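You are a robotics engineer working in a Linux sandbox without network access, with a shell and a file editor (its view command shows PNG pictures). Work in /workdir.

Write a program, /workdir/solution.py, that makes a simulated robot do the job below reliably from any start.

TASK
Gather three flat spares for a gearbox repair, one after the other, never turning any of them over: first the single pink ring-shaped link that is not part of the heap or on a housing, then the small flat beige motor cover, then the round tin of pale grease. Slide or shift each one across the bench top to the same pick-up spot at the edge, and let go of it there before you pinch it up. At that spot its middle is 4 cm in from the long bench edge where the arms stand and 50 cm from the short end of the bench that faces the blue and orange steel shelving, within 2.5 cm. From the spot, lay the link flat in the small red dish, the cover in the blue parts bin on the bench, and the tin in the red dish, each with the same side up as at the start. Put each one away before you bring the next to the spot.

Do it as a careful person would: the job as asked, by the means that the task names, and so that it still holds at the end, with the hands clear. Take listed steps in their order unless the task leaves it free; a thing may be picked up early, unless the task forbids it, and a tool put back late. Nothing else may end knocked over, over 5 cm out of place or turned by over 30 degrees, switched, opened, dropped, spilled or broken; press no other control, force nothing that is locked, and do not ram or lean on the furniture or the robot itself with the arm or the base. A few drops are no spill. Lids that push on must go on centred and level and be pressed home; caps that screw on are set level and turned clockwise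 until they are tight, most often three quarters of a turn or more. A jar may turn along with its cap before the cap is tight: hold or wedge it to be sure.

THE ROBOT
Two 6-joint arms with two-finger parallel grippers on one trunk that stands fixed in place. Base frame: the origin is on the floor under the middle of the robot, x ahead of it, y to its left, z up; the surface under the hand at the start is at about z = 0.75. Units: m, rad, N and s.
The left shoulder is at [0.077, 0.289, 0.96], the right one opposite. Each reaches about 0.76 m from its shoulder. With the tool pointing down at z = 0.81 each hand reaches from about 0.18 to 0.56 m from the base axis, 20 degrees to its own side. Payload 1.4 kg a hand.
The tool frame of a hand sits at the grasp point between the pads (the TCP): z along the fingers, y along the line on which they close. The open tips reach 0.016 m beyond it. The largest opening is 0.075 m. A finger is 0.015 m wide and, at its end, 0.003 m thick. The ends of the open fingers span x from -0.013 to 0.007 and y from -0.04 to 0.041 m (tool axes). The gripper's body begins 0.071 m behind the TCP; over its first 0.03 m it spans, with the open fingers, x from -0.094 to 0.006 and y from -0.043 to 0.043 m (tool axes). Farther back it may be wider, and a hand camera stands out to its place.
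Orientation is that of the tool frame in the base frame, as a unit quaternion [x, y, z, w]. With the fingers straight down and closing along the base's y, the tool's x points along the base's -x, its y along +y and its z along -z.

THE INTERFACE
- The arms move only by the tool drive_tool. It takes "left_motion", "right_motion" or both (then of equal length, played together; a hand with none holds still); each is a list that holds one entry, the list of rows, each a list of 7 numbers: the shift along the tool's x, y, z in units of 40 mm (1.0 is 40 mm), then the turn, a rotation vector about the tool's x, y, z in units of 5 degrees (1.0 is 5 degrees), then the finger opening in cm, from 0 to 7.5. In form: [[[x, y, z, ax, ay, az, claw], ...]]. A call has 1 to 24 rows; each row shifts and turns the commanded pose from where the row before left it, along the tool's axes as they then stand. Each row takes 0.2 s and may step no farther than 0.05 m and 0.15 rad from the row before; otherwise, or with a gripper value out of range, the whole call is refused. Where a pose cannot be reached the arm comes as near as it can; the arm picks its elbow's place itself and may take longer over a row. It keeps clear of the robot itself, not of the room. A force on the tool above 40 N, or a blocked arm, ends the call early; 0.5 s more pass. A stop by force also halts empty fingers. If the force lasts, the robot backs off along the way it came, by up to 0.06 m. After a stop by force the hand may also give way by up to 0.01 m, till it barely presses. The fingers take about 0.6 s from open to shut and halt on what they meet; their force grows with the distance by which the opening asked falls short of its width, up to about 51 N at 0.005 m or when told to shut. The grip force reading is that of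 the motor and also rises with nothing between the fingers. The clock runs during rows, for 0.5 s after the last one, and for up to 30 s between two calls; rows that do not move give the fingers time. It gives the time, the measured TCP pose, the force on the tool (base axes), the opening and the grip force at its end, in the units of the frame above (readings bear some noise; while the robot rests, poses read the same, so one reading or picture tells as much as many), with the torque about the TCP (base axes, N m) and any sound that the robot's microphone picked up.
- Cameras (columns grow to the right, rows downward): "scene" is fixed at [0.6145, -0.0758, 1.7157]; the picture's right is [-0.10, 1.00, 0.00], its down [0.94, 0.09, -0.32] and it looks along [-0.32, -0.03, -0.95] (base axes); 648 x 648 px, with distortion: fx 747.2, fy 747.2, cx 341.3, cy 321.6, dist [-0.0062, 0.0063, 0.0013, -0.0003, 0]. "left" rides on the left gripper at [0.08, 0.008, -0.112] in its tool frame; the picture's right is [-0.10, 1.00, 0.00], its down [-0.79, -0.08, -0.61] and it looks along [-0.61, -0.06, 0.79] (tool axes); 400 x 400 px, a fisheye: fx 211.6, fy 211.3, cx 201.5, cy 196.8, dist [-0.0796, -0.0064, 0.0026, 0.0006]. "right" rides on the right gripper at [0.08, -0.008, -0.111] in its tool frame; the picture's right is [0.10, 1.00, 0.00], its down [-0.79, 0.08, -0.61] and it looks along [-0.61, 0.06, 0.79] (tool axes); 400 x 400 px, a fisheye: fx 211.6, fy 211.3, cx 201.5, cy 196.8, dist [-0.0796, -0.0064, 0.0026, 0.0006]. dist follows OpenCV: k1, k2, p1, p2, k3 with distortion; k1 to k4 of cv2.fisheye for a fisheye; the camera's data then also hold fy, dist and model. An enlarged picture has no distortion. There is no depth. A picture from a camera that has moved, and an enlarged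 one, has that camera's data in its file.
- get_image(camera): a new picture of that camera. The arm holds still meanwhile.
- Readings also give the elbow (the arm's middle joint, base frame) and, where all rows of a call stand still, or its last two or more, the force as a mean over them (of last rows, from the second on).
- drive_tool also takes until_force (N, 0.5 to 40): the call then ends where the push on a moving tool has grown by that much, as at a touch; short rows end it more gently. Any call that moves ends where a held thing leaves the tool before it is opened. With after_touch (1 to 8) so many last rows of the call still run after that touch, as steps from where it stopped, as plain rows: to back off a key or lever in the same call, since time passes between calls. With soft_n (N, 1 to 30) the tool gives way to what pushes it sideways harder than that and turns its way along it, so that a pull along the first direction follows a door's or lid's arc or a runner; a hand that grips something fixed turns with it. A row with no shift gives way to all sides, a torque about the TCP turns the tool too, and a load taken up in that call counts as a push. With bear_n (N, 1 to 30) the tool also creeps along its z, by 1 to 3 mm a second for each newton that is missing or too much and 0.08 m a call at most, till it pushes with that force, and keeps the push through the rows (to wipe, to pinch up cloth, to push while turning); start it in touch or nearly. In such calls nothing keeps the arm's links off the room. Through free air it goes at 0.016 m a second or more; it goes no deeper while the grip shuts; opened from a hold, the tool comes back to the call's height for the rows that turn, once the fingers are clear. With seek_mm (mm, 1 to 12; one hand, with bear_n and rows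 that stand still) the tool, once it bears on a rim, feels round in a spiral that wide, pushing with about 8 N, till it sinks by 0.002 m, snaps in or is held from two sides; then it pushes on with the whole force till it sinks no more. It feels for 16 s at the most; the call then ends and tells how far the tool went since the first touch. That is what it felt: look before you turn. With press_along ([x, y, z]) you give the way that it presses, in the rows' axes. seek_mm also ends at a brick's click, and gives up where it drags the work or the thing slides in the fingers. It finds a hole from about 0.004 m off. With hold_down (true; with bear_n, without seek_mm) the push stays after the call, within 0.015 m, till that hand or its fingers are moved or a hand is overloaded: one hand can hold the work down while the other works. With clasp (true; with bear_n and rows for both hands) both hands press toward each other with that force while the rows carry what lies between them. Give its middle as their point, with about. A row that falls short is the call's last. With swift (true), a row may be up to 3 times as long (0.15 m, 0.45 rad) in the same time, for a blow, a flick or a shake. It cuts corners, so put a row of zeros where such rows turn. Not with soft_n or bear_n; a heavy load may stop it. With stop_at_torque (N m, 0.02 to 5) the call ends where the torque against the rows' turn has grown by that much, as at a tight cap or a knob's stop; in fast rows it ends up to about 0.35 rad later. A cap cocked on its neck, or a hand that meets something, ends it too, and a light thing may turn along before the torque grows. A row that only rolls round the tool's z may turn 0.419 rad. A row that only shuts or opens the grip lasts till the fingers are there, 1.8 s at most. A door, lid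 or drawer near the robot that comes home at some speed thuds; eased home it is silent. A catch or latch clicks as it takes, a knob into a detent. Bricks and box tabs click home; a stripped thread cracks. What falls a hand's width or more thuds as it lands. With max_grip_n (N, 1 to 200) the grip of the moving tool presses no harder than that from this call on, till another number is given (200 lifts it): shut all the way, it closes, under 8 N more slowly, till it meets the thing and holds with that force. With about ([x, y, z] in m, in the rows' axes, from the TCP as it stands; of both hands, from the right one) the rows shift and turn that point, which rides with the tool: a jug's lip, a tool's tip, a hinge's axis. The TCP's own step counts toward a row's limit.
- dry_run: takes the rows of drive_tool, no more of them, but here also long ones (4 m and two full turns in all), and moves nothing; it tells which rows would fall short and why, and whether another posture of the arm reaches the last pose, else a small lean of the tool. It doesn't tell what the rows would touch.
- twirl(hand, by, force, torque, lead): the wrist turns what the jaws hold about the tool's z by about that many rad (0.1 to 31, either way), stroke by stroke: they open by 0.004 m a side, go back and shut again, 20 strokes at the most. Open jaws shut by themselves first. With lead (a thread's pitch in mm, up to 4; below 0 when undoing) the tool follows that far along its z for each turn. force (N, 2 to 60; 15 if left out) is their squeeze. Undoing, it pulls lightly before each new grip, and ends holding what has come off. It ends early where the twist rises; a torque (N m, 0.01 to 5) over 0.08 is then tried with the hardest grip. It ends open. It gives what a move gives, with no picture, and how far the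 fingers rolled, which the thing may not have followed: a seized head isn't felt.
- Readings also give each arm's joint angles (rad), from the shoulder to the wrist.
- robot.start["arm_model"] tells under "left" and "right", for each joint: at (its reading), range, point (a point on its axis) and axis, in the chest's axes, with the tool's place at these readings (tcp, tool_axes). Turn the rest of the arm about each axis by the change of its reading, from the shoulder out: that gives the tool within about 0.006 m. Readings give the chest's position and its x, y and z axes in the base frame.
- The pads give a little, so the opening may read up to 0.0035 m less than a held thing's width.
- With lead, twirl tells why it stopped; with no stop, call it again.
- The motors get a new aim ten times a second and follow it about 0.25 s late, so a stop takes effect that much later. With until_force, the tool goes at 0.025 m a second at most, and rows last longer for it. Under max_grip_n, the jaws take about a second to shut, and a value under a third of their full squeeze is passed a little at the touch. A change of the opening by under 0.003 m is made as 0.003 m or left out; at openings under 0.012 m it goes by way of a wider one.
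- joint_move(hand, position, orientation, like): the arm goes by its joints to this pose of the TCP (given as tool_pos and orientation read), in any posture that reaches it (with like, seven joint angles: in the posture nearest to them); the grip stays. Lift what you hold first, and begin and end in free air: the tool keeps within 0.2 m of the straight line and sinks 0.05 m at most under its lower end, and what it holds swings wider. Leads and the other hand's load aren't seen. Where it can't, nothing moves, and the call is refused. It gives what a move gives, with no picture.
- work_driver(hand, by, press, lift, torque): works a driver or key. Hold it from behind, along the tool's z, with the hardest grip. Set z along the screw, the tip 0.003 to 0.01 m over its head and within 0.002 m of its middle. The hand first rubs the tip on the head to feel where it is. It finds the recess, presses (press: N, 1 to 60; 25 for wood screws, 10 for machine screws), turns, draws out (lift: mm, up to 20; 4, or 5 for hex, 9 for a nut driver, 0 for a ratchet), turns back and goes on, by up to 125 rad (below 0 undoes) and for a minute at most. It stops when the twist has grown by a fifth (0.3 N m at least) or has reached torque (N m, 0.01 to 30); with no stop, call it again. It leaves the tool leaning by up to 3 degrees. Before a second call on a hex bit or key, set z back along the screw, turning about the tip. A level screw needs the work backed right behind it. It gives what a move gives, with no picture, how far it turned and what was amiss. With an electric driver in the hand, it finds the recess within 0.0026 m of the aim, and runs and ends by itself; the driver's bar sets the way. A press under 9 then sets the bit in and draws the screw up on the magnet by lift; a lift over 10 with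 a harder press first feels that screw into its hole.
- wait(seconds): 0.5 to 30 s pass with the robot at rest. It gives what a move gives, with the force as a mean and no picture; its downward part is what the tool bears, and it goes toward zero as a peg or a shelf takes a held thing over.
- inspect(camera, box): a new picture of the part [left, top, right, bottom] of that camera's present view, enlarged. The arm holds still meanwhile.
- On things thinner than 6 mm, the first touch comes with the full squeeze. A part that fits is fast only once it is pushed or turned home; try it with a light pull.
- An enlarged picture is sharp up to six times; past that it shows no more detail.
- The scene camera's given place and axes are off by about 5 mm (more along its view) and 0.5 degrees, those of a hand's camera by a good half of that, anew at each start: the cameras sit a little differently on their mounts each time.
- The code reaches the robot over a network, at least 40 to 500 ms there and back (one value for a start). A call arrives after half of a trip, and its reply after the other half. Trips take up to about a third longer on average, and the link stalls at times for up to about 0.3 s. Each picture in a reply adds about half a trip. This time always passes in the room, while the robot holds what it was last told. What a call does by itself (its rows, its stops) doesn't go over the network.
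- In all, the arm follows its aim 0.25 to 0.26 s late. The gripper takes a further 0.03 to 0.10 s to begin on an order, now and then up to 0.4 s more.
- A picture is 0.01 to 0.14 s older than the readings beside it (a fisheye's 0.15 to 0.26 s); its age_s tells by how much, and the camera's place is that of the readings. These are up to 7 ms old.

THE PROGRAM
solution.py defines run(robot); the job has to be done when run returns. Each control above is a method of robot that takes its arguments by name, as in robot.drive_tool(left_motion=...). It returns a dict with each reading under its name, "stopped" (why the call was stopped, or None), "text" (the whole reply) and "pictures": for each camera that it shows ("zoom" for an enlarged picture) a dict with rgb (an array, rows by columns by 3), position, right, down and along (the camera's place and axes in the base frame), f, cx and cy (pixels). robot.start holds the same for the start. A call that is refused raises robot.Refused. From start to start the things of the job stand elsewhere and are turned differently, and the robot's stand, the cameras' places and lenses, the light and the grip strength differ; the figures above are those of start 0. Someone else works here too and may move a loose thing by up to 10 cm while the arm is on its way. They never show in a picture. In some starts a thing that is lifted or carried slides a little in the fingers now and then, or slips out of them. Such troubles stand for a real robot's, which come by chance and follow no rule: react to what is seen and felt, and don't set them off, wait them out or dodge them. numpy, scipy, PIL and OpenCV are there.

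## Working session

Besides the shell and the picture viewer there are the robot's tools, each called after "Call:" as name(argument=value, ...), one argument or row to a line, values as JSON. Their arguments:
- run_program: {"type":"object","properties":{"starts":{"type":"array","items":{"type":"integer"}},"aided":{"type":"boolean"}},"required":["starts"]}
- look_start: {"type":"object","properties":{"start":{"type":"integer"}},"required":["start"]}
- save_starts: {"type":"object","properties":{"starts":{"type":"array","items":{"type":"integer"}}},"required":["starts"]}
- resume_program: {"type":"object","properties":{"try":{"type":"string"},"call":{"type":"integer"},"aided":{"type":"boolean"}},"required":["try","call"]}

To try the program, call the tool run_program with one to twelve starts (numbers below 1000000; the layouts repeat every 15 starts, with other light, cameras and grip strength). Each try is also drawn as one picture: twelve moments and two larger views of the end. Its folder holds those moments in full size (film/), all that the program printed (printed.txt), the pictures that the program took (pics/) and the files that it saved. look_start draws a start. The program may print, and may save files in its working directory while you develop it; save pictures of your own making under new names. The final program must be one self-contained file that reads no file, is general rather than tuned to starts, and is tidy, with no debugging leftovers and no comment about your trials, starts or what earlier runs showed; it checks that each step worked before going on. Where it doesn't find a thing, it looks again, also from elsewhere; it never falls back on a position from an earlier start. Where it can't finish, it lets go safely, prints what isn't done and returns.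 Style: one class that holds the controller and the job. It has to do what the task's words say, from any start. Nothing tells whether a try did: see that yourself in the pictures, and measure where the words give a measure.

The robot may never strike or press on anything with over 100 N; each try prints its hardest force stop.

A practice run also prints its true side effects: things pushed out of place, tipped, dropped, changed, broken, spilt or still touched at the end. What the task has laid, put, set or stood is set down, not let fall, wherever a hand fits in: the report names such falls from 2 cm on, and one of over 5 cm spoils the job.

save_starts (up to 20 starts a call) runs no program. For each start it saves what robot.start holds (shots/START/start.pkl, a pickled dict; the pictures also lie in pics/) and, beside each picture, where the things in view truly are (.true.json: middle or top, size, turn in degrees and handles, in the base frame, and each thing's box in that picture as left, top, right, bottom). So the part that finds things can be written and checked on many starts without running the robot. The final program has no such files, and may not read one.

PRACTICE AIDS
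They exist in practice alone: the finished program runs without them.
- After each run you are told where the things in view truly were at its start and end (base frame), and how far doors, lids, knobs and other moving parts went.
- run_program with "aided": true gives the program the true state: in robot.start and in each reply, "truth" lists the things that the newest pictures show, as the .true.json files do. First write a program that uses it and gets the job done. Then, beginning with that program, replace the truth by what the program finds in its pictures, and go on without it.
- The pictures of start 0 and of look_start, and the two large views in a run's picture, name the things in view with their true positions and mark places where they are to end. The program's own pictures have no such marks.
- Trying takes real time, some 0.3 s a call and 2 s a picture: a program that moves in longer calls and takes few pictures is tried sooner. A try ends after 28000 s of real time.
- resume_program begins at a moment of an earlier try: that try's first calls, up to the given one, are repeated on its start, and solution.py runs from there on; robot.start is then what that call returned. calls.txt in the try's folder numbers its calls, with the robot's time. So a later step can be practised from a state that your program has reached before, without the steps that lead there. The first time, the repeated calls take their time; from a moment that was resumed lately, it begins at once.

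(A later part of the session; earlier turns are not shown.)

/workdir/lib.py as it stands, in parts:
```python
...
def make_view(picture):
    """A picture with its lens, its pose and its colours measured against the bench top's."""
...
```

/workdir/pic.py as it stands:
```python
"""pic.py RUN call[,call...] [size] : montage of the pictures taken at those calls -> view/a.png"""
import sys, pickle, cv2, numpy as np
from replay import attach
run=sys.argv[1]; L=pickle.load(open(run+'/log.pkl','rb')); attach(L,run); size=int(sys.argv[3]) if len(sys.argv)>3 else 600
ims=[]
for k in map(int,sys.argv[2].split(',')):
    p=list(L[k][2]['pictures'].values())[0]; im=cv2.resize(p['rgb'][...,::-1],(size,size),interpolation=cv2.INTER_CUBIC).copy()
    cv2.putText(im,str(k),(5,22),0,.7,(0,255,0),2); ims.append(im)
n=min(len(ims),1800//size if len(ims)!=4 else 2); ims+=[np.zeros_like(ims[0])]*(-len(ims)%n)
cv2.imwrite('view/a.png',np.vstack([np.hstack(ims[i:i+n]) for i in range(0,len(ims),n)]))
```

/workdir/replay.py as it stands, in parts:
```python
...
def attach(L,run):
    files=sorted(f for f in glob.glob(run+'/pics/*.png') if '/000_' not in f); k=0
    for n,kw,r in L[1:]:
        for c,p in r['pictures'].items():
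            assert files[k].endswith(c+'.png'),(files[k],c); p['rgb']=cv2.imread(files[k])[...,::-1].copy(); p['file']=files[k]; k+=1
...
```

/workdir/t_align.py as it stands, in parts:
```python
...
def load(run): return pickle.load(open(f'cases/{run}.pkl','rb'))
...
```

Call:
run_program(
  starts=[2,3,4],
  aided=true,
)

```text
start 2: the program ran to its end; ended at 354 s after 290 calls; force stops 0; side effects: none; picture: runs/013_start2/film.png
truly, at the start (base frame, m): crank link middle [0.466, -0.074, 0.752], turned -53.0 degrees; bare bench strip top [0.445, 0.3, 0.75], turned 90.0 degrees; reject dish top [0.535, 0.091, 0.754], turned 3.0 degrees; motor cover middle [0.383, 0.01, 0.756], turned -143.0 degrees; pin bin top [0.606, -0.209, 0.754], turned 1.0 degrees; grease tin middle [0.385, 0.112, 0.76], turned -42.0 degrees; reject dish middle [0.535, 0.091, 0.762], turned 3.0 degrees; pin bin middle [0.606, -0.209, 0.787], turned 1.0 degrees
truly, at the end (base frame, m): crank link middle [0.512, 0.094, 0.756], turned 66.0 degrees; bare bench strip top [0.445, 0.3, 0.75], turned 90.0 degrees; reject dish top [0.535, 0.091, 0.754], turned 3.0 degrees; motor cover middle [0.587, -0.218, 0.76], turned -179.0 degrees; pin bin top [0.606, -0.209, 0.754], turned 1.0 degrees; grease tin middle [0.552, 0.089, 0.764], turned -47.0 degrees
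truly, parts that move: zero key slides from 0 (shut) to 2 (open) mm: -0 at the start, -0 to -0 on the way, -0 at the end; count key slides from 0 (shut) to 2 (open) mm: -0 at the start, -0 to -0 on the way, -0 at the end; contact arm turns from -4 (shut) to 100 (open) degrees: 100 at the start, 100 to 100 on the way, 100 at the end
Trouble with the link: the left hand stopped (stopped in row 10 (left hand): the held thing left the tool; the commanded pose is now the measured one).
The link lies in the dish.
The cover lies in the bin.
The tin lies in the dish.

start 3: the program ran to its end; ended at 342 s after 280 calls; force stops 0; side effects: none; picture: runs/013_start3/film.png
truly, at the start (base frame, m): crank link middle [0.313, -0.159, 0.752], turned -90.0 degrees; bare bench strip top [0.345, 0.25, 0.75], turned 90.0 degrees; reject dish top [0.426, -0.05, 0.754], turned 170.0 degrees; motor cover middle [0.257, 0.021, 0.756], turned -39.0 degrees; pin bin top [0.484, -0.285, 0.754], turned -74.0 degrees; grease tin middle [0.289, 0.094, 0.76], turned -31.0 degrees; pin bin middle [0.484, -0.285, 0.787], turned -74.0 degrees; reject dish middle [0.426, -0.05, 0.762], turned 170.0 degrees; rubber stamp middle [0.65, -0.37, 0.789], turned -180.0 degrees; marker pen middle [0.61, -0.02, 0.759], turned 102.0 degrees; ink pad middle [0.575, -0.475, 0.758], turned 90.0 degrees
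truly, at the end (base frame, m): crank link middle [0.454, -0.056, 0.756], turned -128.0 degrees; bare bench strip top [0.345, 0.25, 0.75], turned 90.0 degrees; reject dish top [0.429, -0.05, 0.754], turned 169.0 degrees; motor cover middle [0.436, -0.3, 0.76], turned 16.0 degrees; pin bin top [0.484, -0.285, 0.754], turned -74.0 degrees; grease tin middle [0.423, -0.044, 0.764], turned -38.0 degrees; pin bin middle [0.484, -0.285, 0.787], turned -74.0 degrees; bare housing middle [0.561, 0.396, 0.761], turned 81.0 degrees; ink pad middle [0.575, -0.475, 0.758], turned 90.0 degrees
truly, parts that move: count key slides from 0 (shut) to 2 (open) mm: -0 at the start, -0 to -0 on the way, -0 at the end; contact arm turns from -4 (shut) to 100 (open) degrees: 100 at the start, 100 to 100 on the way, 100 at the end
Trouble with the tin: the hand's camera does not see it.
Trouble with the tin: the hand's camera does not see it.
The link lies in the dish.
The cover lies in the bin.
The tin lies in the dish.

start 4: the program ran to its end; ended at 319 s after 247 calls; force stops 0; side effects: none; picture: runs/013_start4/film.png
truly, at the start (base frame, m): crank link middle [0.362, -0.142, 0.752], turned -179.0 degrees; bare bench strip top [0.345, 0.3, 0.75], turned 90.0 degrees; reject dish top [0.427, 0.019, 0.754], turned 58.0 degrees; motor cover middle [0.266, 0.013, 0.756], turned 40.0 degrees; pin bin top [0.508, -0.19, 0.754], turned -5.0 degrees; grease tin middle [0.316, 0.084, 0.76], turned 87.0 degrees; reject dish middle [0.427, 0.019, 0.762], turned 58.0 degrees; pin bin middle [0.508, -0.19, 0.787], turned -5.0 degrees; marker pen middle [0.61, 0.03, 0.759], turned 102.0 degrees; rubber stamp middle [0.65, -0.32, 0.789], turned -180.0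 degrees; ink pad middle [0.575, -0.425, 0.758], turned 90.0 degrees
truly, at the end (base frame, m): crank link middle [0.415, 0.003, 0.756], turned 121.0 degrees; bare bench strip top [0.345, 0.3, 0.75], turned 90.0 degrees; reject dish top [0.427, 0.019, 0.754], turned 57.0 degrees; motor cover middle [0.506, -0.217, 0.76], turned 85.0 degrees; pin bin top [0.508, -0.19, 0.754], turned -5.0 degrees; grease tin middle [0.439, 0.032, 0.764], turned -55.0 degrees; bare housing middle [0.561, 0.446, 0.761], turned 81.0 degrees; ink pad middle [0.575, -0.425, 0.758], turned 90.0 degrees; pin bin middle [0.508, -0.19, 0.787], turned -5.0 degrees
truly, parts that move: count key slides from 0 (shut) to 2 (open) mm: -0 at the start, -0 to -0 on the way, -0 at the end; zero key slides from 0 (shut) to 2 (open) mm: -0 at the start, -0 to -0 on the way, -0 at the end; contact arm turns from -4 (shut) to 100 (open) degrees: 100 at the start, 100 to 100 on the way, 100 at the end
The link lies in the dish.
The cover lies in the bin.
The tin lies in the dish.
```

```bash
cd /workdir; grep -n "stopped in row" runs/013_start2/dev.txt | cut -c1-250; n=$(grep -n "stopped in row" runs/013_start2/dev.txt | head -1 | cut -d: -f1); sed -n "$((n-25)),$((n+45))p" runs/013_start2/dev.txt | cut -c1-220
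```

```text
116:    73 t85 l n24 [397.7 9.3 773.8 -123 12] lag [-106.7 -83.1 -20.4] g0.0/4 F [-1  2 -2] stopped in row 10 (left hand): the held thing left the tool; the commanded pose is now the measured one  |link [319.0 -101.0 752.0] y-88 t0
117:  !! carry the left hand stopped (stopped in row 10 (left hand): the held thing left the tool; the commanded pose is now the measured one)
118:  !! put_away the left hand stopped (stopped in row 10 (left hand): the held thing left the tool; the commanded pose is now the measured one)
== put_away link dish
    58 t69 l n22 [349.0 -47.0 793.0 -143 12] lag [2.9 -1.1 6.9] g28.4/0 F [0 0 2]  
    59 get_image scene 
   survey dish[525.3 85.2 750.0 3 1] d[-9.7 -5.8] bin[594.8 -213.4 750.0 91 1] d[-11.2 -4.4] link?[342.4 -47.5 750.0 23 1] d[-6.6 -6.5] cover?[373.8 5.1 750.0 37 1] d[-9.2 -4.9] tin[375.9 106.9 750.0 93 1] d[-9.1 -5.1] (
    60 get_image left 
   align left link,cover,tin,edge d [5.6 1.6 -6.3] shift [-5.2 3.1 -3.5] turn [ 0.3  3.2 -4.1]
   note link (0.004,) True [342.4 -47.5 750.0 23 1] d[-6.6 -6.5] cands 0.88/1.11/0.88 (0.1s)
   note cover (0.004,) True [373.8 5.1 750.0 37 1] d[-9.2 -4.9] cands 0.97/1.04/0.97 (0.0s)
   note link () True [341.4 -48.1 750.0 25 1] d[-7.6 -7.1] cands 0.88/1.11/0.88 (0.1s)
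   hover_over left [345.1 -46.4 751.1 -143 12] cost 3.7 (1.2s)
== pinch link
    61 t71 l n4 [344.8 -44.0 770.5 -143 12] lag [2.7 1.3 0.2] g28.4/0 F [ 2 -2  1]  
    62 t72 l n2 [342.2 -44.4 771.0 -143 12] lag [-0.2 3.3 -6.0] g28.4/0 F [ 1  1 -1]  
    63 t73 l n2 [345.1 -46.7 777.7 -143 12] lag [-0.2 3.0 -5.5] g28.4/0 F [-1  1 -2]  
    64 t74 l n4 [348.3 -51.3 776.9 -143 12] lag [3.1 -1.9 6.3] g28.4/0 F [0 0 2]  
    65 t76 l n4 [344.4 -45.3 763.6 -143 12] lag [2.4 -0.8 4.7] g28.4/0 F [ 1 -1  1]  
    66 t77 l n2 [344.4 -46.2 757.1 -143 12] lag [1.7 -0.5 5.6] g28.4/0 F [-2  3  1]  
    67 t78 l n2 [345.7 -47.4 755.8 -143 12] lag [3.0 -1.8 7.3] g28.4/0 F [0 0 2]  
    68 t78 l n2 [345.6 -47.5 753.1 -143 12] lag [2.9 -1.9 7.6] g28.4/0 F [0 1 3]  
    69 t80 l n2 [345.2 -47.9 753.0 -143 12] lag [2.5 -2.3 10.5] g28.4/0 F [ 1 -1  4]  
    70 t80 l n2 [345.5 -47.6 752.7 -143 12] lag [2.8 -2.0 13.2] g28.4/0 F [ 1 -2  6]  
    71 get_image left 
   note link () True [342.3 -47.6 750.0 25 1] d[-6.7 -6.6] cands 0.86/1.07/0.86 (0.1s)
    72 t83 l n2 [342.9 -44.4 752.4 -142 12] lag [0.2 1.2 12.9] g14.0/17 F [-3  3  5]   |link [345.0 -38.0 752.0] y8 t1
== carry link
    73 t85 l n24 [397.7 9.3 773.8 -123 12] lag [-106.7 -83.1 -20.4] g0.0/4 F [-1  2 -2] stopped in row 10 (left hand): the held thing left the tool; the commanded pose is now the measured one  |link [319.0 -101.0 752.0] 
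  !! carry the left hand stopped (stopped in row 10 (left hand): the held thing left the tool; the commanded pose is now the measured one)
  !! put_away the left hand stopped (stopped in row 10 (left hand): the held thing left the tool; the commanded pose is now the measured one)
== withdraw
    74 t87 l n5 [395.9 11.5 846.1 -122 11] lag [-1.8 2.2 -8.9] g0.0/3 F [ 1  0 -3]  
    75 t91 l n19 [250.8 450.8 984.7 -0 0] lag [0.8 0.8 -0.3] g74.9/0 F [-3 -2 -2]  
    76 joint_move left [0.25578370327271777, 0.4470494682781058, 1.004582649888999] [-0.03608805734725967, 0.9989643094476016, -0.002272168802703804, 0.02761879461000211] [-0.576, 0.0, 0.0, 1.721, 1.37, 1.541, -0.511] 
== locate
    77 get_image scene 
    78 inspect scene [232, 295, 319, 382] 
   note link () True [307.4 -106.7 750.0 -72 1] d[-11.6 -5.7] cands 0.97/1.01/0.97 (0.1s)
   survey dish[525.3 85.2 750.0 3 1] d[-9.7 -5.8] bin[594.8 -213.4 750.0 91 1] d[-11.2 -4.4] link[307.4 -106.7 750.0 -72 1] d[-11.6 -5.7] cover[373.8 5.1 750.0 37 1] d[-9.2 -4.9] tin[375.9 106.9 750.0 93 1] d[-9.1 -5.1] 
== slide_to_spot link dish
   plan_slide right [308.7 -110.4 750.0 123 0] cost 12.8 path [431.9 -129.0 750.0 78 0] [336.1 -49.3 750.0 33 0] (3.9s)
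    79 t102 r n24 [301.7 -137.3 867.6 112 0] lag [-7.0 -26.8 82.6] g29.5/0 F [-2 -3 -1]  
    80 t104 r n6 [312.2 -108.1 791.8 122 0] lag [3.5 2.4 6.8] g29.5/0 F [0 0 3]  
    81 get_image scene 
   survey dish[525.3 85.2 750.0 3 1] d[-9.7 -5.8] bin[594.8 -213.4 750.0 91 1] d[-11.2 -4.4] link[307.4 -106.7 750.0 -72 1] d[-11.6 -5.7] cover[373.8 5.1 750.0 37 1] d[-9.2 -4.9] tin[375.9 106.9 750.0 93 1] d[-9.1 -5.1] 
    82 get_image right 
   align right dish,link,cover,tin,edge d [-1.0 1.8 2.7] shift [-6.1 -12.8 -0.4] turn [-2.3  1.1  1. ]
   note link () True [307.0 -106.8 750.0 -71 1] d[-12.0 -5.8] cands 0.86/1.11/0.86 (0.1s)
   hover_over right [308.2 -110.6 750.0 123 0] cost 12.8 (4.4s)
== pinch link
    83 t106 r n5 [307.4 -109.3 775.1 123 0] lag [2.7 3.7 5.9] g29.5/0 F [-1 -1  2]  
    84 t107 r n3 [307.8 -109.9 763.7 123 0] lag [2.3 4.4 5.7] g29.5/0 F [1 1 1]  
    85 t108 r n3 [307.7 -110.6 754.5 123 0] lag [1.7 4.4 5.2] g29.5/0 F [-1  0  2]  
    86 t109 r n2 [307.8 -110.4 752.1 123 0] lag [1.9 4.6 5.8] g29.5/0 F [ 0 -1  2]  
    87 t110 r n2 [308.0 -110.2 751.0 123 0] lag [2.1 4.8 7.7] g29.5/0 F [0 0 4]  
    88 t111 r n2 [308.0 -110.2 750.8 123 0] lag [2.1 4.8 10.5] g29.5/0 F [-2 -1  6]  
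    89 get_image right 
   note link () True [306.3 -107.2 750.0 -71 1] d[-12.7 -6.2] cands 0.91/1.02/0.91 (0.1s)
    90 t116 r n2 [305.6 -112.3 750.6 122 0] lag [-0.3 2.7 10.3] g14.4/9 F [-3  0  6]   |link [315.0 -102.0 752.0] y-85 t0
    91 t116 r n1 [304.6 -111.5 751.6 122 -0] lag [-1.0 0.8 2.0] g14.4/9 F [-1 -2  0]  
    92 t117 r n2 [325.7 -110.7 752.4 117 0] lag [1.0 3.1 3.8] g14.4/9 F [-3 -1  0]   |link [336.0 -100.0 753.0] y-89 t1
    93 get_image right 
   align right dish,cover,tin,edge d [0.4 -0.3 1.5] shift [-5.7 -13.1 1.1] turn [-2.5  0.8  1.4]
    94 t118 r n2 [339.3 -116.1 752.5 112 0] lag [1.2 2.2 4.2] g14.4/10 F [-4 -2  2]   |link [349.0 -105.0 752.0] y-95 t1
    95 t119 r n2 [354.7 -117.2 752.9 106 0] lag [1.3 2.5 5.1] g14.4/9 F [-2  0 -1]   |link [365.0 -105.0 752.0] y-101 t1
    96 t120 r n2 [369.3 -118.7 752.3 101 0] lag [0.5 3.5 5.3] g14.4/10 F [-3 -2  1]   |link [380.0 -107.0 752.0] y-107 t1
    97 t121 r n2 [386.0 -123.2 752.0 95 1] lag [1.0 2.4 5.5] g14.4/9 F [-3 -2  2]   |link [397.0 -111.0 752.0] y-112 t1
    98 t122 r n2 [400.8 -124.1 752.0 89 1] lag [0.9 2.7 6.0] g14.4/9 F [-7 -4  1]   |link [412.0 -112.0 752.0] y-118 t1
    99 get_image right 
   align right dish,bin,edge d [-7.1 -1.9 -3.5] shift [-12.7 -15.0 -2.3] turn [-2.1 -1.3  0.6]
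    100 t124 r n3 [416.5 -126.1 748.7 84 0] lag [1.0 3.3 6.7] g14.4/10 F [-7 -4  1]   |link [435.0 -112.0 752.0] y-123 t2
    101 t125 r n2 [432.2 -128.6 748.4 78 1] lag [1.2 3.7 6.9] g14.4/10 F [-6 -3  2]   |link [451.0 -114.0 752.0] y-128 t3
    102 t126 r n2 [427.3 -121.0 748.3 72 1] lag [8.6 1.7 7.3] g14.4/9 F [3 0 1]   |link [447.0 -110.0 752.0] y-135 t2
```

```bash
cd /workdir && grep -v "^    [0-9]* t" runs/013_start3/dev.txt | cut -c1-230 | tail -120
```

```text
    182 get_image right 
   align right dish,tin,bin,edge d [-5.4 1.9 5.1] shift [9.7 9.5 6.2] turn [ 0.1 -0.7 -0.3]
   note bin () True [498.4 -278.0 750.0 19 1] d[14.4 7.0] cands 0.96/0.92/0.96 (0.0s)
== withdraw
== locate
    184 get_image scene 
    185 inspect scene [361, 245, 647, 530] 
   note bin () False  cands 0.82/0.24/0.82 (0.1s)
    186 inspect scene [362, 250, 647, 535] 
   note cover () True [445.0 -288.8 754.0 14 1] d[9.0 11.2] cands 0.93/0.74/0.93 (0.0s)
   survey dish[434.5 -39.9 750.0 171 1] d[8.5 10.1] link[459.0 -45.9 754.0 -112 1] d[7.0 10.1] cover[445.0 -288.8 754.0 14 1] d[9.0 11.2] tin[297.2 103.0 750.0 52 1] d[8.2 9.0] bin?[498.4 -278.0 750.0 19 1] d[14.4 7.0] (0.4s)
== slide_to_spot tin dish
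   plan_slide right [297.2 103.0 759.9 -38 -20] cost 3.6 path [253.6 6.0 759.9 -53 -20] [259.1 -100.2 759.9 -53 -20] (1.0s)
    188 get_image scene 
    189 inspect scene [362, 245, 647, 530] 
   note bin () False  cands 0.81/0.24/0.81 (0.1s)
   survey dish[434.5 -39.9 750.0 171 1] d[8.5 10.1] link[459.0 -45.9 754.0 -112 1] d[7.0 10.1] cover[445.0 -288.8 754.0 14 1] d[9.0 11.2] tin[297.2 103.0 750.0 52 1] d[8.2 9.0] bin?[498.4 -278.0 750.0 19 1] d[14.4 7.0] (0.3s)
    190 get_image right 
   align right bin,edge d [2.7 1.1 -3.0] shift [12.3 10.6 3.2] turn [-0.4 -0.2 -0.2]
   note tin () True [297.1 113.8 750.0 27 1] d[8.1 19.8] cands 0.74/1.04/0.74 (0.0s)
   plan_slide right [297.1 113.8 759.9 -33 -20] cost 3.5 path [268.7 96.8 759.9 -35 -20] [259.1 -100.2 759.9 -48 -20] (1.2s)
    193 get_image scene 
    194 inspect scene [362, 245, 647, 530] 
   note bin () False  cands 0.81/0.24/0.81 (0.1s)
   survey dish[434.5 -39.9 750.0 171 1] d[8.5 10.1] link[459.0 -45.9 754.0 -112 1] d[7.0 10.1] cover[445.0 -288.8 754.0 14 1] d[9.0 11.2] tin?[297.1 113.8 750.0 27 1] d[8.1 19.8] bin?[498.4 -278.0 750.0 19 1] d[14.4 7.0] (0.3s)
    195 get_image right 
   align right bin,edge d [-1.0 -2.9 -4.7] shift [11.3 7.7 -1.5] turn [-1.1  0.1 -0.1]
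   note tin (0.004,) False  cands 0.71/1.01/0.71 (0.0s)
   note tin () False  cands 0.71/1.01/0.71 (0.0s)
  !! hover_over the hand's camera does not see it
  !! slide_to_spot the hand's camera does not see it
== withdraw
== locate
    198 get_image scene 
    199 inspect scene [361, 275, 647, 560] 
   note bin () False  cands 0.82/0.25/0.82 (0.1s)
    200 inspect scene [282, 174, 396, 288] 
   note tin () True [297.2 102.9 750.0 52 1] d[8.2 8.9] cands 0.99/1.01/0.99 (0.0s)
   survey dish[434.5 -39.9 750.0 171 1] d[8.5 10.1] link[459.0 -45.9 754.0 -112 1] d[7.0 10.1] cover[445.0 -288.8 754.0 14 1] d[9.0 11.2] tin[297.2 102.9 750.0 52 1] d[8.2 8.9] bin?[498.4 -278.0 750.0 19 1] d[14.4 7.0] (0.4s)
== slide_to_spot tin dish
   plan_slide right [297.2 102.9 759.9 -38 -20] cost 3.9 path [278.2 1.4 759.9 -45 -20] [259.1 -100.2 759.9 -53 -20] (1.1s)
    202 get_image scene 
    203 inspect scene [361, 275, 647, 560] 
   note bin () False  cands 0.81/0.24/0.81 (0.1s)
   survey dish[434.5 -39.9 750.0 171 1] d[8.5 10.1] link[459.0 -45.9 754.0 -112 1] d[7.0 10.1] cover[445.0 -288.8 754.0 14 1] d[9.0 11.2] tin[297.2 102.9 750.0 52 1] d[8.2 8.9] bin?[498.4 -278.0 750.0 19 1] d[14.4 7.0] (0.3s)
    204 get_image right 
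   align right tin,bin,edge d [-0.7 -1.6 -2.1] shift [10.6 6.1 -3.6] turn [-1.5  0.3  0.1]
   note tin () True [297.7 104.6 750.0 154 1] d[8.7 10.6] cands 0.84/1.03/0.84 (0.0s)
   hover_over right [297.7 104.6 759.9 -38 -20] cost 3.9 (1.6s)
== pinch tin
    209 get_image right 
   note tin () False  cands 0.46/1.02/0.46 (0.0s)
    216 get_image right 
   align right bin,edge d [-0.3 -10.7 2.9] shift [10.3 -4.6 -0.7] turn [-1.8 -1.5  0.1]
    222 get_image right 
   align right dish,edge d [0.6 10.5 -1.0] shift [10.9 6.0 -1.7] turn [-1.  -0.6 -0. ]
    228 get_image right 
   align right dish,bin,edge d [0.7 1.4 1.7] shift [11.6 7.4 0.1] turn [-0.3 -0.8 -0.1]
== release right
== withdraw
== locate
    236 get_image scene 
    237 inspect scene [361, 275, 647, 560] 
   note bin () False  cands 0.82/0.25/0.82 (0.1s)
    238 inspect scene [352, 325, 469, 441] 
   note tin () True [260.8 -97.0 750.0 164 1] d[8.8 9.0] cands 0.97/1.01/0.97 (0.0s)
   survey dish[434.5 -39.9 750.0 171 1] d[8.5 10.1] link[459.0 -45.9 754.0 -112 1] d[7.0 10.1] cover[445.0 -288.8 754.0 14 1] d[9.0 11.2] tin[260.8 -97.0 750.0 164 1] d[8.8 9.0] bin?[498.4 -278.0 750.0 19 1] d[14.4 7.0] (0.4s)
== put_away tin dish
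    240 get_image scene 
    241 inspect scene [361, 275, 647, 560] 
   note bin () False  cands 0.82/0.25/0.82 (0.1s)
   survey dish[434.5 -39.9 750.0 171 1] d[8.5 10.1] link[459.0 -45.9 754.0 -112 1] d[7.0 10.1] cover[445.0 -288.8 754.0 14 1] d[9.0 11.2] tin?[260.8 -97.0 750.0 164 1] d[8.8 9.0] bin?[498.4 -278.0 750.0 19 1] d[14.4 7.0] (0.3s)
    242 get_image left 
   align left dish,edge d [6.7 8.2 -9.0] shift [13.9 21.8 -5.2] turn [1.6 1.5 1.6]
   note tin (0.004,) False  cands  (0.1s)
   note tin () False  cands  (0.1s)
  !! hover_over the hand's camera does not see it
  !! put_away the hand's camera does not see it
== withdraw
== locate
    245 get_image scene 
    246 inspect scene [362, 245, 647, 530] 
   note bin () False  cands 0.82/0.25/0.82 (0.1s)
   survey dish[434.5 -39.9 750.0 171 1] d[8.5 10.1] link[459.0 -45.9 754.0 -112 1] d[7.0 10.1] cover[445.0 -288.8 754.0 14 1] d[9.0 11.2] tin[260.8 -97.0 750.0 164 1] d[8.8 9.0] bin?[498.4 -278.0 750.0 19 1] d[14.4 7.0] (0.3s)
== put_away tin dish
    248 get_image scene 
    249 inspect scene [361, 274, 647, 560] 
   note bin () False  cands 0.82/0.25/0.82 (0.1s)
   survey dish[434.5 -39.9 750.0 171 1] d[8.5 10.1] link[459.0 -45.9 754.0 -112 1] d[7.0 10.1] cover[445.0 -288.8 754.0 14 1] d[9.0 11.2] tin?[260.8 -97.0 750.0 164 1] d[8.8 9.0] bin?[498.4 -278.0 750.0 19 1] d[14.4 7.0] (0.3s)
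    250 get_image right 
   align right dish,tin,bin,edge d [-2.1 0.6 -0.4] shift [9.6 8.0 -0.3] turn [-0.1 -0.4 -0.5]
   note tin (0.004,) True [260.8 -97.0 750.0 164 1] d[8.8 9.0] cands 0.97/1.03/0.97 (0.0s)
   note tin () True [260.9 -97.1 750.0 18 1] d[8.9 8.9] cands 0.97/1.03/0.97 (0.0s)
   hover_over right [260.9 -97.1 759.0 74 -10] cost 2.8 (1.0s)
== pinch tin
    256 get_image right 
   note tin () True [261.0 -97.7 750.0 127 1] d[9.0 8.3] cands 0.96/1.00/0.96 (0.0s)
== carry tin
    259 get_image scene 
    260 inspect scene [362, 245, 647, 530] 
   note bin () False  cands 0.81/0.24/0.81 (0.1s)
   survey dish?[434.5 -39.9 750.0 171 1] d[8.5 10.1] link?[459.0 -45.9 754.0 -112 1] d[7.0 10.1] cover[445.0 -288.8 754.0 14 1] d[9.0 11.2] tin?[422.6 -34.9 750.0 171 1] d[9.6 7.1] bin?[498.4 -278.0 750.0 19 1] d[14.4 7.0] (0.2s)
    261 get_image right 
   align right dish,bin,edge d [-2.6 2.0 0.4] shift [7.0 10.0 0.0] turn [ 0.9 -0.8 -1.4]
   note dish (0.004,) True [434.5 -39.9 750.0 171 1] d[8.5 10.1] cands 0.73/0.99/0.73 (0.0s)
   note link (0.004,) True [459.0 -45.9 754.0 -112 1] d[7.0 10.1] cands 0.85/1.09/0.85 (0.2s)
   note bin (0.004,) False  cands  (0.0s)
== release right
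    275 get_image right 
   align right dish,bin,edge d [-2.1 -1.9 -1.7] shift [4.9 8.2 -1.7] turn [ 0.2 -1.2 -0.8]
   note tin () True [428.9 -34.7 754.0 42 1] d[5.9 9.3] cands 0.97/1.03/0.97 (0.3s)
== withdraw
== locate
    278 get_image scene 
    279 inspect scene [412, 171, 591, 350] 
   note dish () True [437.4 -39.6 750.0 170 1] d[8.4 10.4] cands 0.98/1.01/0.98 (0.0s)
    280 inspect scene [361, 275, 647, 560] 
   note bin () False  cands 0.82/0.25/0.82 (0.1s)
   survey dish[437.4 -39.6 750.0 170 1] d[8.4 10.4] link[461.7 -46.2 754.0 -113 1] d[7.7 9.8] cover[445.0 -288.8 754.0 14 1] d[9.0 11.2] tin[431.8 -34.3 754.0 41 1] d[8.8 9.7] bin?[498.4 -278.0 750.0 19 1] d[14.4 7.0] (0.4s)
== withdraw
```

```bash
cd /workdir && python pic.py runs/013_start3 190,195,204,209,242,250 600
```

```text
(no output)
```

View /workdir/view/a.png

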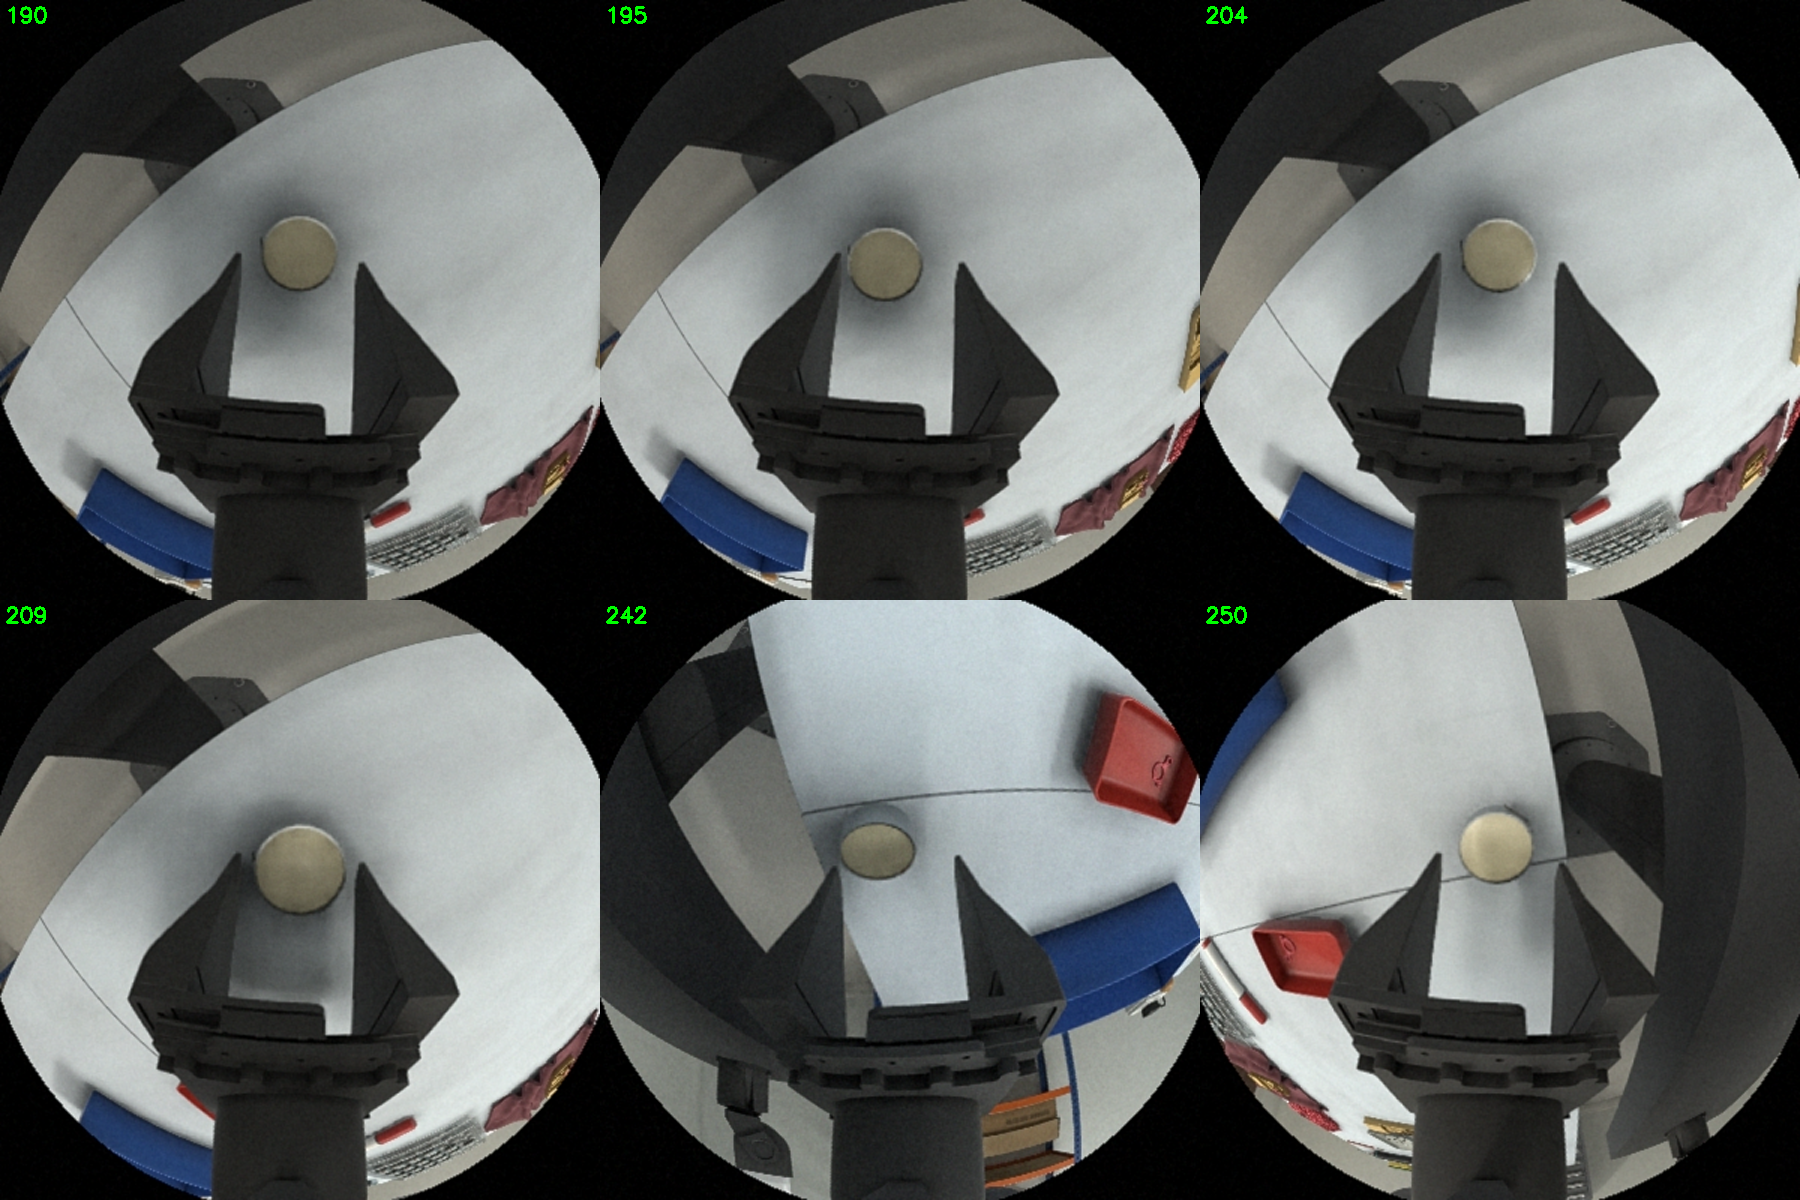

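```bash
cd /workdir && cat > t_tin.py <<'EOF'
import sys, pickle, numpy as np, cv2
from replay import attach
from lib import *
run=sys.argv[1]; L=pickle.load(open(run+'/log.pkl','rb')); attach(L,run)
pts={190:(200,168),195:(190,176),204:(199,170),209:(200,180),242:(185,167),250:(197,165)}
for k,(x,y) in pts.items():
    p=list(L[k][2]['pictures'].values())[0]; v=make_view(p)
    w=np.s_[y-12:y+12,x-15:x+15]
    print(k,*[f'{n} {np.percentile(a[w],[5,50,95]).round(2)}' for n,a in (('red',v.red),('blue',v.blue),('yel',v.red-v.blue),('light',v.light))])
EOF
python t_tin.py runs/013_start3; cat cstat.py | head -40
```

```text
190 red [0.05 0.07 0.09] blue [-0.23 -0.21 -0.18] yel [0.25 0.27 0.3 ] light [0.6  0.64 0.67]
195 red [0.06 0.07 0.09] blue [-0.22 -0.2  -0.18] yel [0.25 0.27 0.3 ] light [0.59 0.63 0.65]
204 red [0.05 0.07 0.09] blue [-0.22 -0.2  -0.18] yel [0.25 0.28 0.29] light [0.62 0.67 0.71]
209 red [0.05 0.07 0.09] blue [-0.21 -0.19 -0.16] yel [0.23 0.26 0.28] light [0.57 0.64 0.73]
242 red [0.07 0.08 0.11] blue [-0.23 -0.21 -0.18] yel [0.27 0.29 0.32] light [0.53 0.59 0.72]
250 red [0.06 0.07 0.09] blue [-0.22 -0.2  -0.18] yel [0.25 0.28 0.3 ] light [0.78 0.87 1.  ]
import pickle, json, numpy as np, cv2
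from scipy.spatial.transform import Rotation as Rot
def proj(p,X):
    d=(np.atleast_2d(X)-p['position'])@np.column_stack([p['right'],p['down'],p['along']])
    if p.get('model')=='fisheye':
        r=np.hypot(d[:,0],d[:,1]); t=np.arctan2(r,d[:,2]); k=p['dist']
        s=t*(1+k[0]*t**2+k[1]*t**4+k[2]*t**6+k[3]*t**8)/r
        return np.c_[p['cx']+p['f']*d[:,0]*s,p['cy']+p['fy']*d[:,1]*s]
    return np.c_[p['cx']+p['f']*d[:,0]/d[:,2],p['cy']+p['f']*d[:,1]/d[:,2]]
for cam in ['scene','left']:
  for i in range(20):
    p=pickle.load(open(f'shots/{i}/start.pkl','rb'))['pictures'][cam]
    im=p['rgb'].astype(float)+1
    T=json.load(open(f'shots/{i}/pics/000_{cam}.true.json'))['things']
    g=np.mgrid[0.33:0.6:0.01,-0.3:0.35:0.01].reshape(2,-1).T
    uv=np.round(proj(p,np.c_[g,np.full(len(g),.75)])).astype(int); ok=((uv>=0)&(uv<len(im))).all(1); c=im[uv[ok,1],uv[ok,0]]
    c=c[c.min(1)>0.75*np.percentile(c.min(1),85)]; w=np.median(c,0)
    s=f'{cam} {i:2d} w{w.astype(int)}'
    for t in T:
        if 'box' in t and t['name'] in('crank link','motor cover','grease tin','reject dish','pin bin'):
            l,tp,r,b=t['box']; q=(im[max(tp,0):b,max(l,0):r]/w).reshape(-1,3)
            a=np.log(q[:,0]/q[:,1]); bb=np.log(q[:,2]/q[:,1]); m=np.hypot(a,bb)*(q.max(1)>.4)
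            k=m>=np.percentile(m,88 if 'link' in t['name'] else 65)
            s+=f" {t['name'].split()[1]}({np.median(a[k]):.2f},{np.median(bb[k]):.2f},{np.median(q[k].max(1)):.2f})"
    print(s)
```

```bash
cd /workdir && ls runs/013_start2 runs/013_start2/film; sed -n 72,78p runs/013_start2/calls.txt | cut -c1-400; python - <<'EOF'
import pickle
L=pickle.load(open('/workdir/runs/013_start2/log.pkl','rb'))
print(L[73][2]['text']); print(L[76][2]['text'])
import numpy as np
print(np.round(np.array(L[73][1]['left_motion'][0]),2)[:12])
print([t for t in L[73][2]['truth'] if 'link' in t['name']])
EOF
python pic.py runs/013_start2 71,77,78 600
```

```text
runs/013_start2:
calls.txt
dev.txt
film
film.png
log.pkl
pics
printed.txt
solution.py

runs/013_start2/film:
00_0s.png
01_24s.png
02_52s.png
03_85s.png
04_116s.png
05_151s.png
06_196s.png
07_234s.png
08_272s.png
09_308s.png
10_330s.png
11_354s.png
72 82.7 s drive_tool
73 85.2 s drive_tool
74 86.8 s drive_tool
75 91.2 s drive_tool
76 92.0 s joint_move
77 92.0 s get_image
78 92.3 s inspect
time_s: 85.2
left_tool_pos: [0.403, 0.0077, 0.7933]
left_orientation: [0.857, 0.507, -0.067, 0.063]
left_wrist_force: [-1.0, 1.5, -1.8]
left_moment: [0.05, -0.01, 0.0]
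left_finger_gap: 0.0
left_grasp_force: 3.6
left_joint angles: [0.738, 0.81, 0.0, 1.424, 0.826, 1.407, -1.328]
left_elbow: [0.2161, 0.1581, 1.1422]
right_tool_pos: [0.2553, -0.4354, 1.0049]
right_orientation: [0.004, 1.0, 0.028, 0.011]
right_wrist_force: [-2.5, 2.0, -1.3]
right_moment: [0.03, -0.04, -0.07]
right_finger_gap: 0.0745
right_grasp_force: 0.0
right_joint angles: [-0.552, 0.024, 0.0, 1.7, 1.428, 1.513, -0.545]
right_elbow: [0.082, -0.3141, 1.224]
left joints allow a turn about the tool's z of: [0.698, -3.491]
chest position: [-0.0001, -0.0, 0.9601]
chest axes: [[1.0, 0.0, 0.0], [0.0, 1.0, 0.0], [0.0, 0.0, 1.0]]
stopped in row 10 (left hand): the held thing left the tool; the commanded pose is now the measured one
time_s: 92.0
left_tool_pos: [0.2563, 0.4481, 1.0044]
left_orientation: [-0.033, 0.999, 0.001, 0.03]
left_wrist_force: [0.5, -0.7, 0.0]
left_moment: [0.04, 0.02, -0.05]
left_finger_gap: 0.0749
left_grasp_force: 0.0
left_joint angles: [-0.578, 0.0, 0.0, 1.721, 1.37, 1.541, -0.511]
left_elbow: [0.077, 0.3109, 1.2239]
right_tool_pos: [0.2556, -0.4352, 1.005]
right_orientation: [0.003, 1.0, 0.028, 0.011]
right_wrist_force: [-0.2, -0.2, 0.2]
right_moment: [0.02, -0.02, -0.01]
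right_finger_gap: 0.0745
right_grasp_force: 0.1
right_joint angles: [-0.55, 0.023, 0.0, 1.7, 1.428, 1.511, -0.543]
right_elbow: [0.082, -0.3141, 1.224]
chest position: [-0.0001, -0.0, 0.9601]
chest axes: [[1.0, 0.0, 0.0], [0.0, 1.0, 0.0], [0.0, 0.0, 1.0]]
[[-0.05  0.01 -0.31 -0.01 -0.   -0.03  0.  ]
 [-0.05  0.01 -0.31 -0.01 -0.   -0.03  0.  ]
 [-0.05  0.01 -0.31 -0.01 -0.   -0.03  0.  ]
 [ 0.29  0.01 -0.05 -0.13  0.   -0.6   0.  ]
 [ 0.29  0.02 -0.05 -0.13 -0.   -0.6   0.  ]
 [ 0.29  0.04 -0.05 -0.13  0.   -0.6   0.  ]
 [ 0.28  0.05 -0.05 -0.13  0.   -0.6   0.  ]
 [ 0.28  0.07 -0.05 -0.13 -0.   -0.6   0.  ]
 [ 0.28  0.08 -0.05 -0.13 -0.   -0.6   0.  ]
 [ 0.27  0.1  -0.05 -0.13  0.   -0.6   0.  ]
 [ 0.27  0.11 -0.04 -0.13  0.   -0.6   0.  ]
 [ 0.26  0.13 -0.04 -0.13  0.   -0.6   0.  ]]
[{'name': 'crank link', 'centre': [0.319, -0.101, 0.752], 'size': [0.028, 0.019, 0.003], 'yaw': -88.0, 'tilt': 0, 'foot_top_z': [0.75, 0.753]}]
```

View /workdir/view/a.png

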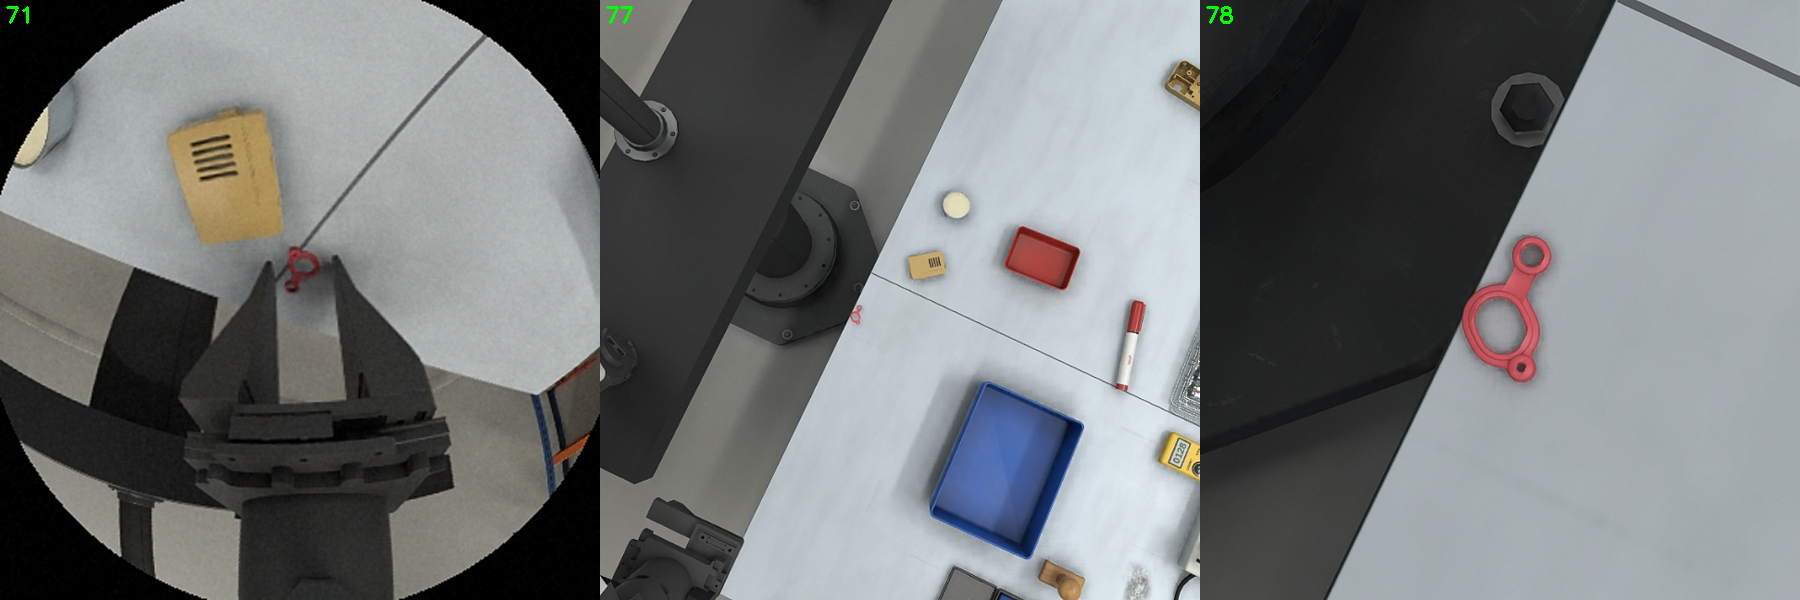

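```bash
cd /workdir && cat > mkexp.py <<'EOF'
import sys, pickle
L=pickle.load(open('/workdir/runs/013_start2/log.pkl','rb'))
G=float(sys.argv[1])
rows=L[73][1]['left_motion'][0]
open('solution.py','w').write(f'''
def show(r):
    print(r['time_s'],r['left_tool_pos'],r['left_finger_gap'],r['left_grasp_force'],r['stopped'],[(t['centre'],t['yaw'],t['tilt']) for t in r.get('truth',[]) if t['name']=='crank link'])
def run(robot):
    rows={rows!r}
    show(robot.drive_tool(left_motion=[[[0]*7]*2],max_grip_n={G}))
    show(robot.drive_tool(left_motion=[rows]))
    show(robot.wait(seconds=1))
''')
EOF
python mkexp.py 4
```

```text
(no output)
```

Call:
resume_program(
  try="013_start2",
  call=71,
  aided=true,
)

```text
start 2: the program ran to its end; ended at 88 s after 3 calls; force stops 0; side effects: none; picture: runs/014_start2/film.png
truly, at the start (base frame, m): crank link middle [0.466, -0.074, 0.752], turned -53.0 degrees; bare bench strip top [0.445, 0.3, 0.75], turned 90.0 degrees; reject dish top [0.535, 0.091, 0.754], turned 3.0 degrees; motor cover middle [0.383, 0.01, 0.756], turned -143.0 degrees; pin bin top [0.606, -0.209, 0.754], turned 1.0 degrees; grease tin middle [0.385, 0.112, 0.76], turned -42.0 degrees; reject dish middle [0.535, 0.091, 0.762], turned 3.0 degrees; pin bin middle [0.606, -0.209, 0.787], turned 1.0 degrees
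truly, at the end (base frame, m): crank link middle [0.381, -0.005, 0.764], turned 19.0 degrees; bare bench strip top [0.445, 0.3, 0.75], turned 90.0 degrees; reject dish top [0.535, 0.091, 0.754], turned 3.0 degrees; motor cover middle [0.383, 0.01, 0.756], turned -143.0 degrees; pin bin top [0.606, -0.209, 0.754], turned 1.0 degrees; grease tin middle [0.385, 0.112, 0.76], turned -42.0 degrees; reject dish middle [0.535, 0.091, 0.762], turned 3.0 degrees; pin bin middle [0.606, -0.209, 0.787], turned 1.0 degrees; marker pen middle [0.71, 0.03, 0.759], turned 102.0 degrees; toy motor middle [0.826, 0.031, 0.772], turned 92.0 degrees; toy motor middle [0.827, 0.006, 0.772], turned 91.0 degrees; toy motor middle [0.825, 0.056, 0.772], turned 91.0 degrees; toy motor middle [0.825, 0.081, 0.772], turned 92.0 degrees
truly, parts that move: zero key slides from 0 (shut) to 2 (open) mm: -0 at the start, -0 to -0 on the way, -0 at the end
83.1 [0.3493, -0.0459, 0.7719] 0.0144 6.9 None [([0.346, -0.037, 0.752], 9.0, 0)]
86.2 [0.4064, 0.0074, 0.7948] 0.0 22.6 stopped in row 10 (left hand): the held thing left the tool; the commanded pose is now the measured one [([0.381, -0.005, 0.764], 19.0, 0)]
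87.8 [0.4064, 0.0074, 0.7947] 0.0 22.8 None [([0.381, -0.005, 0.764], 19.0, 0)]
```

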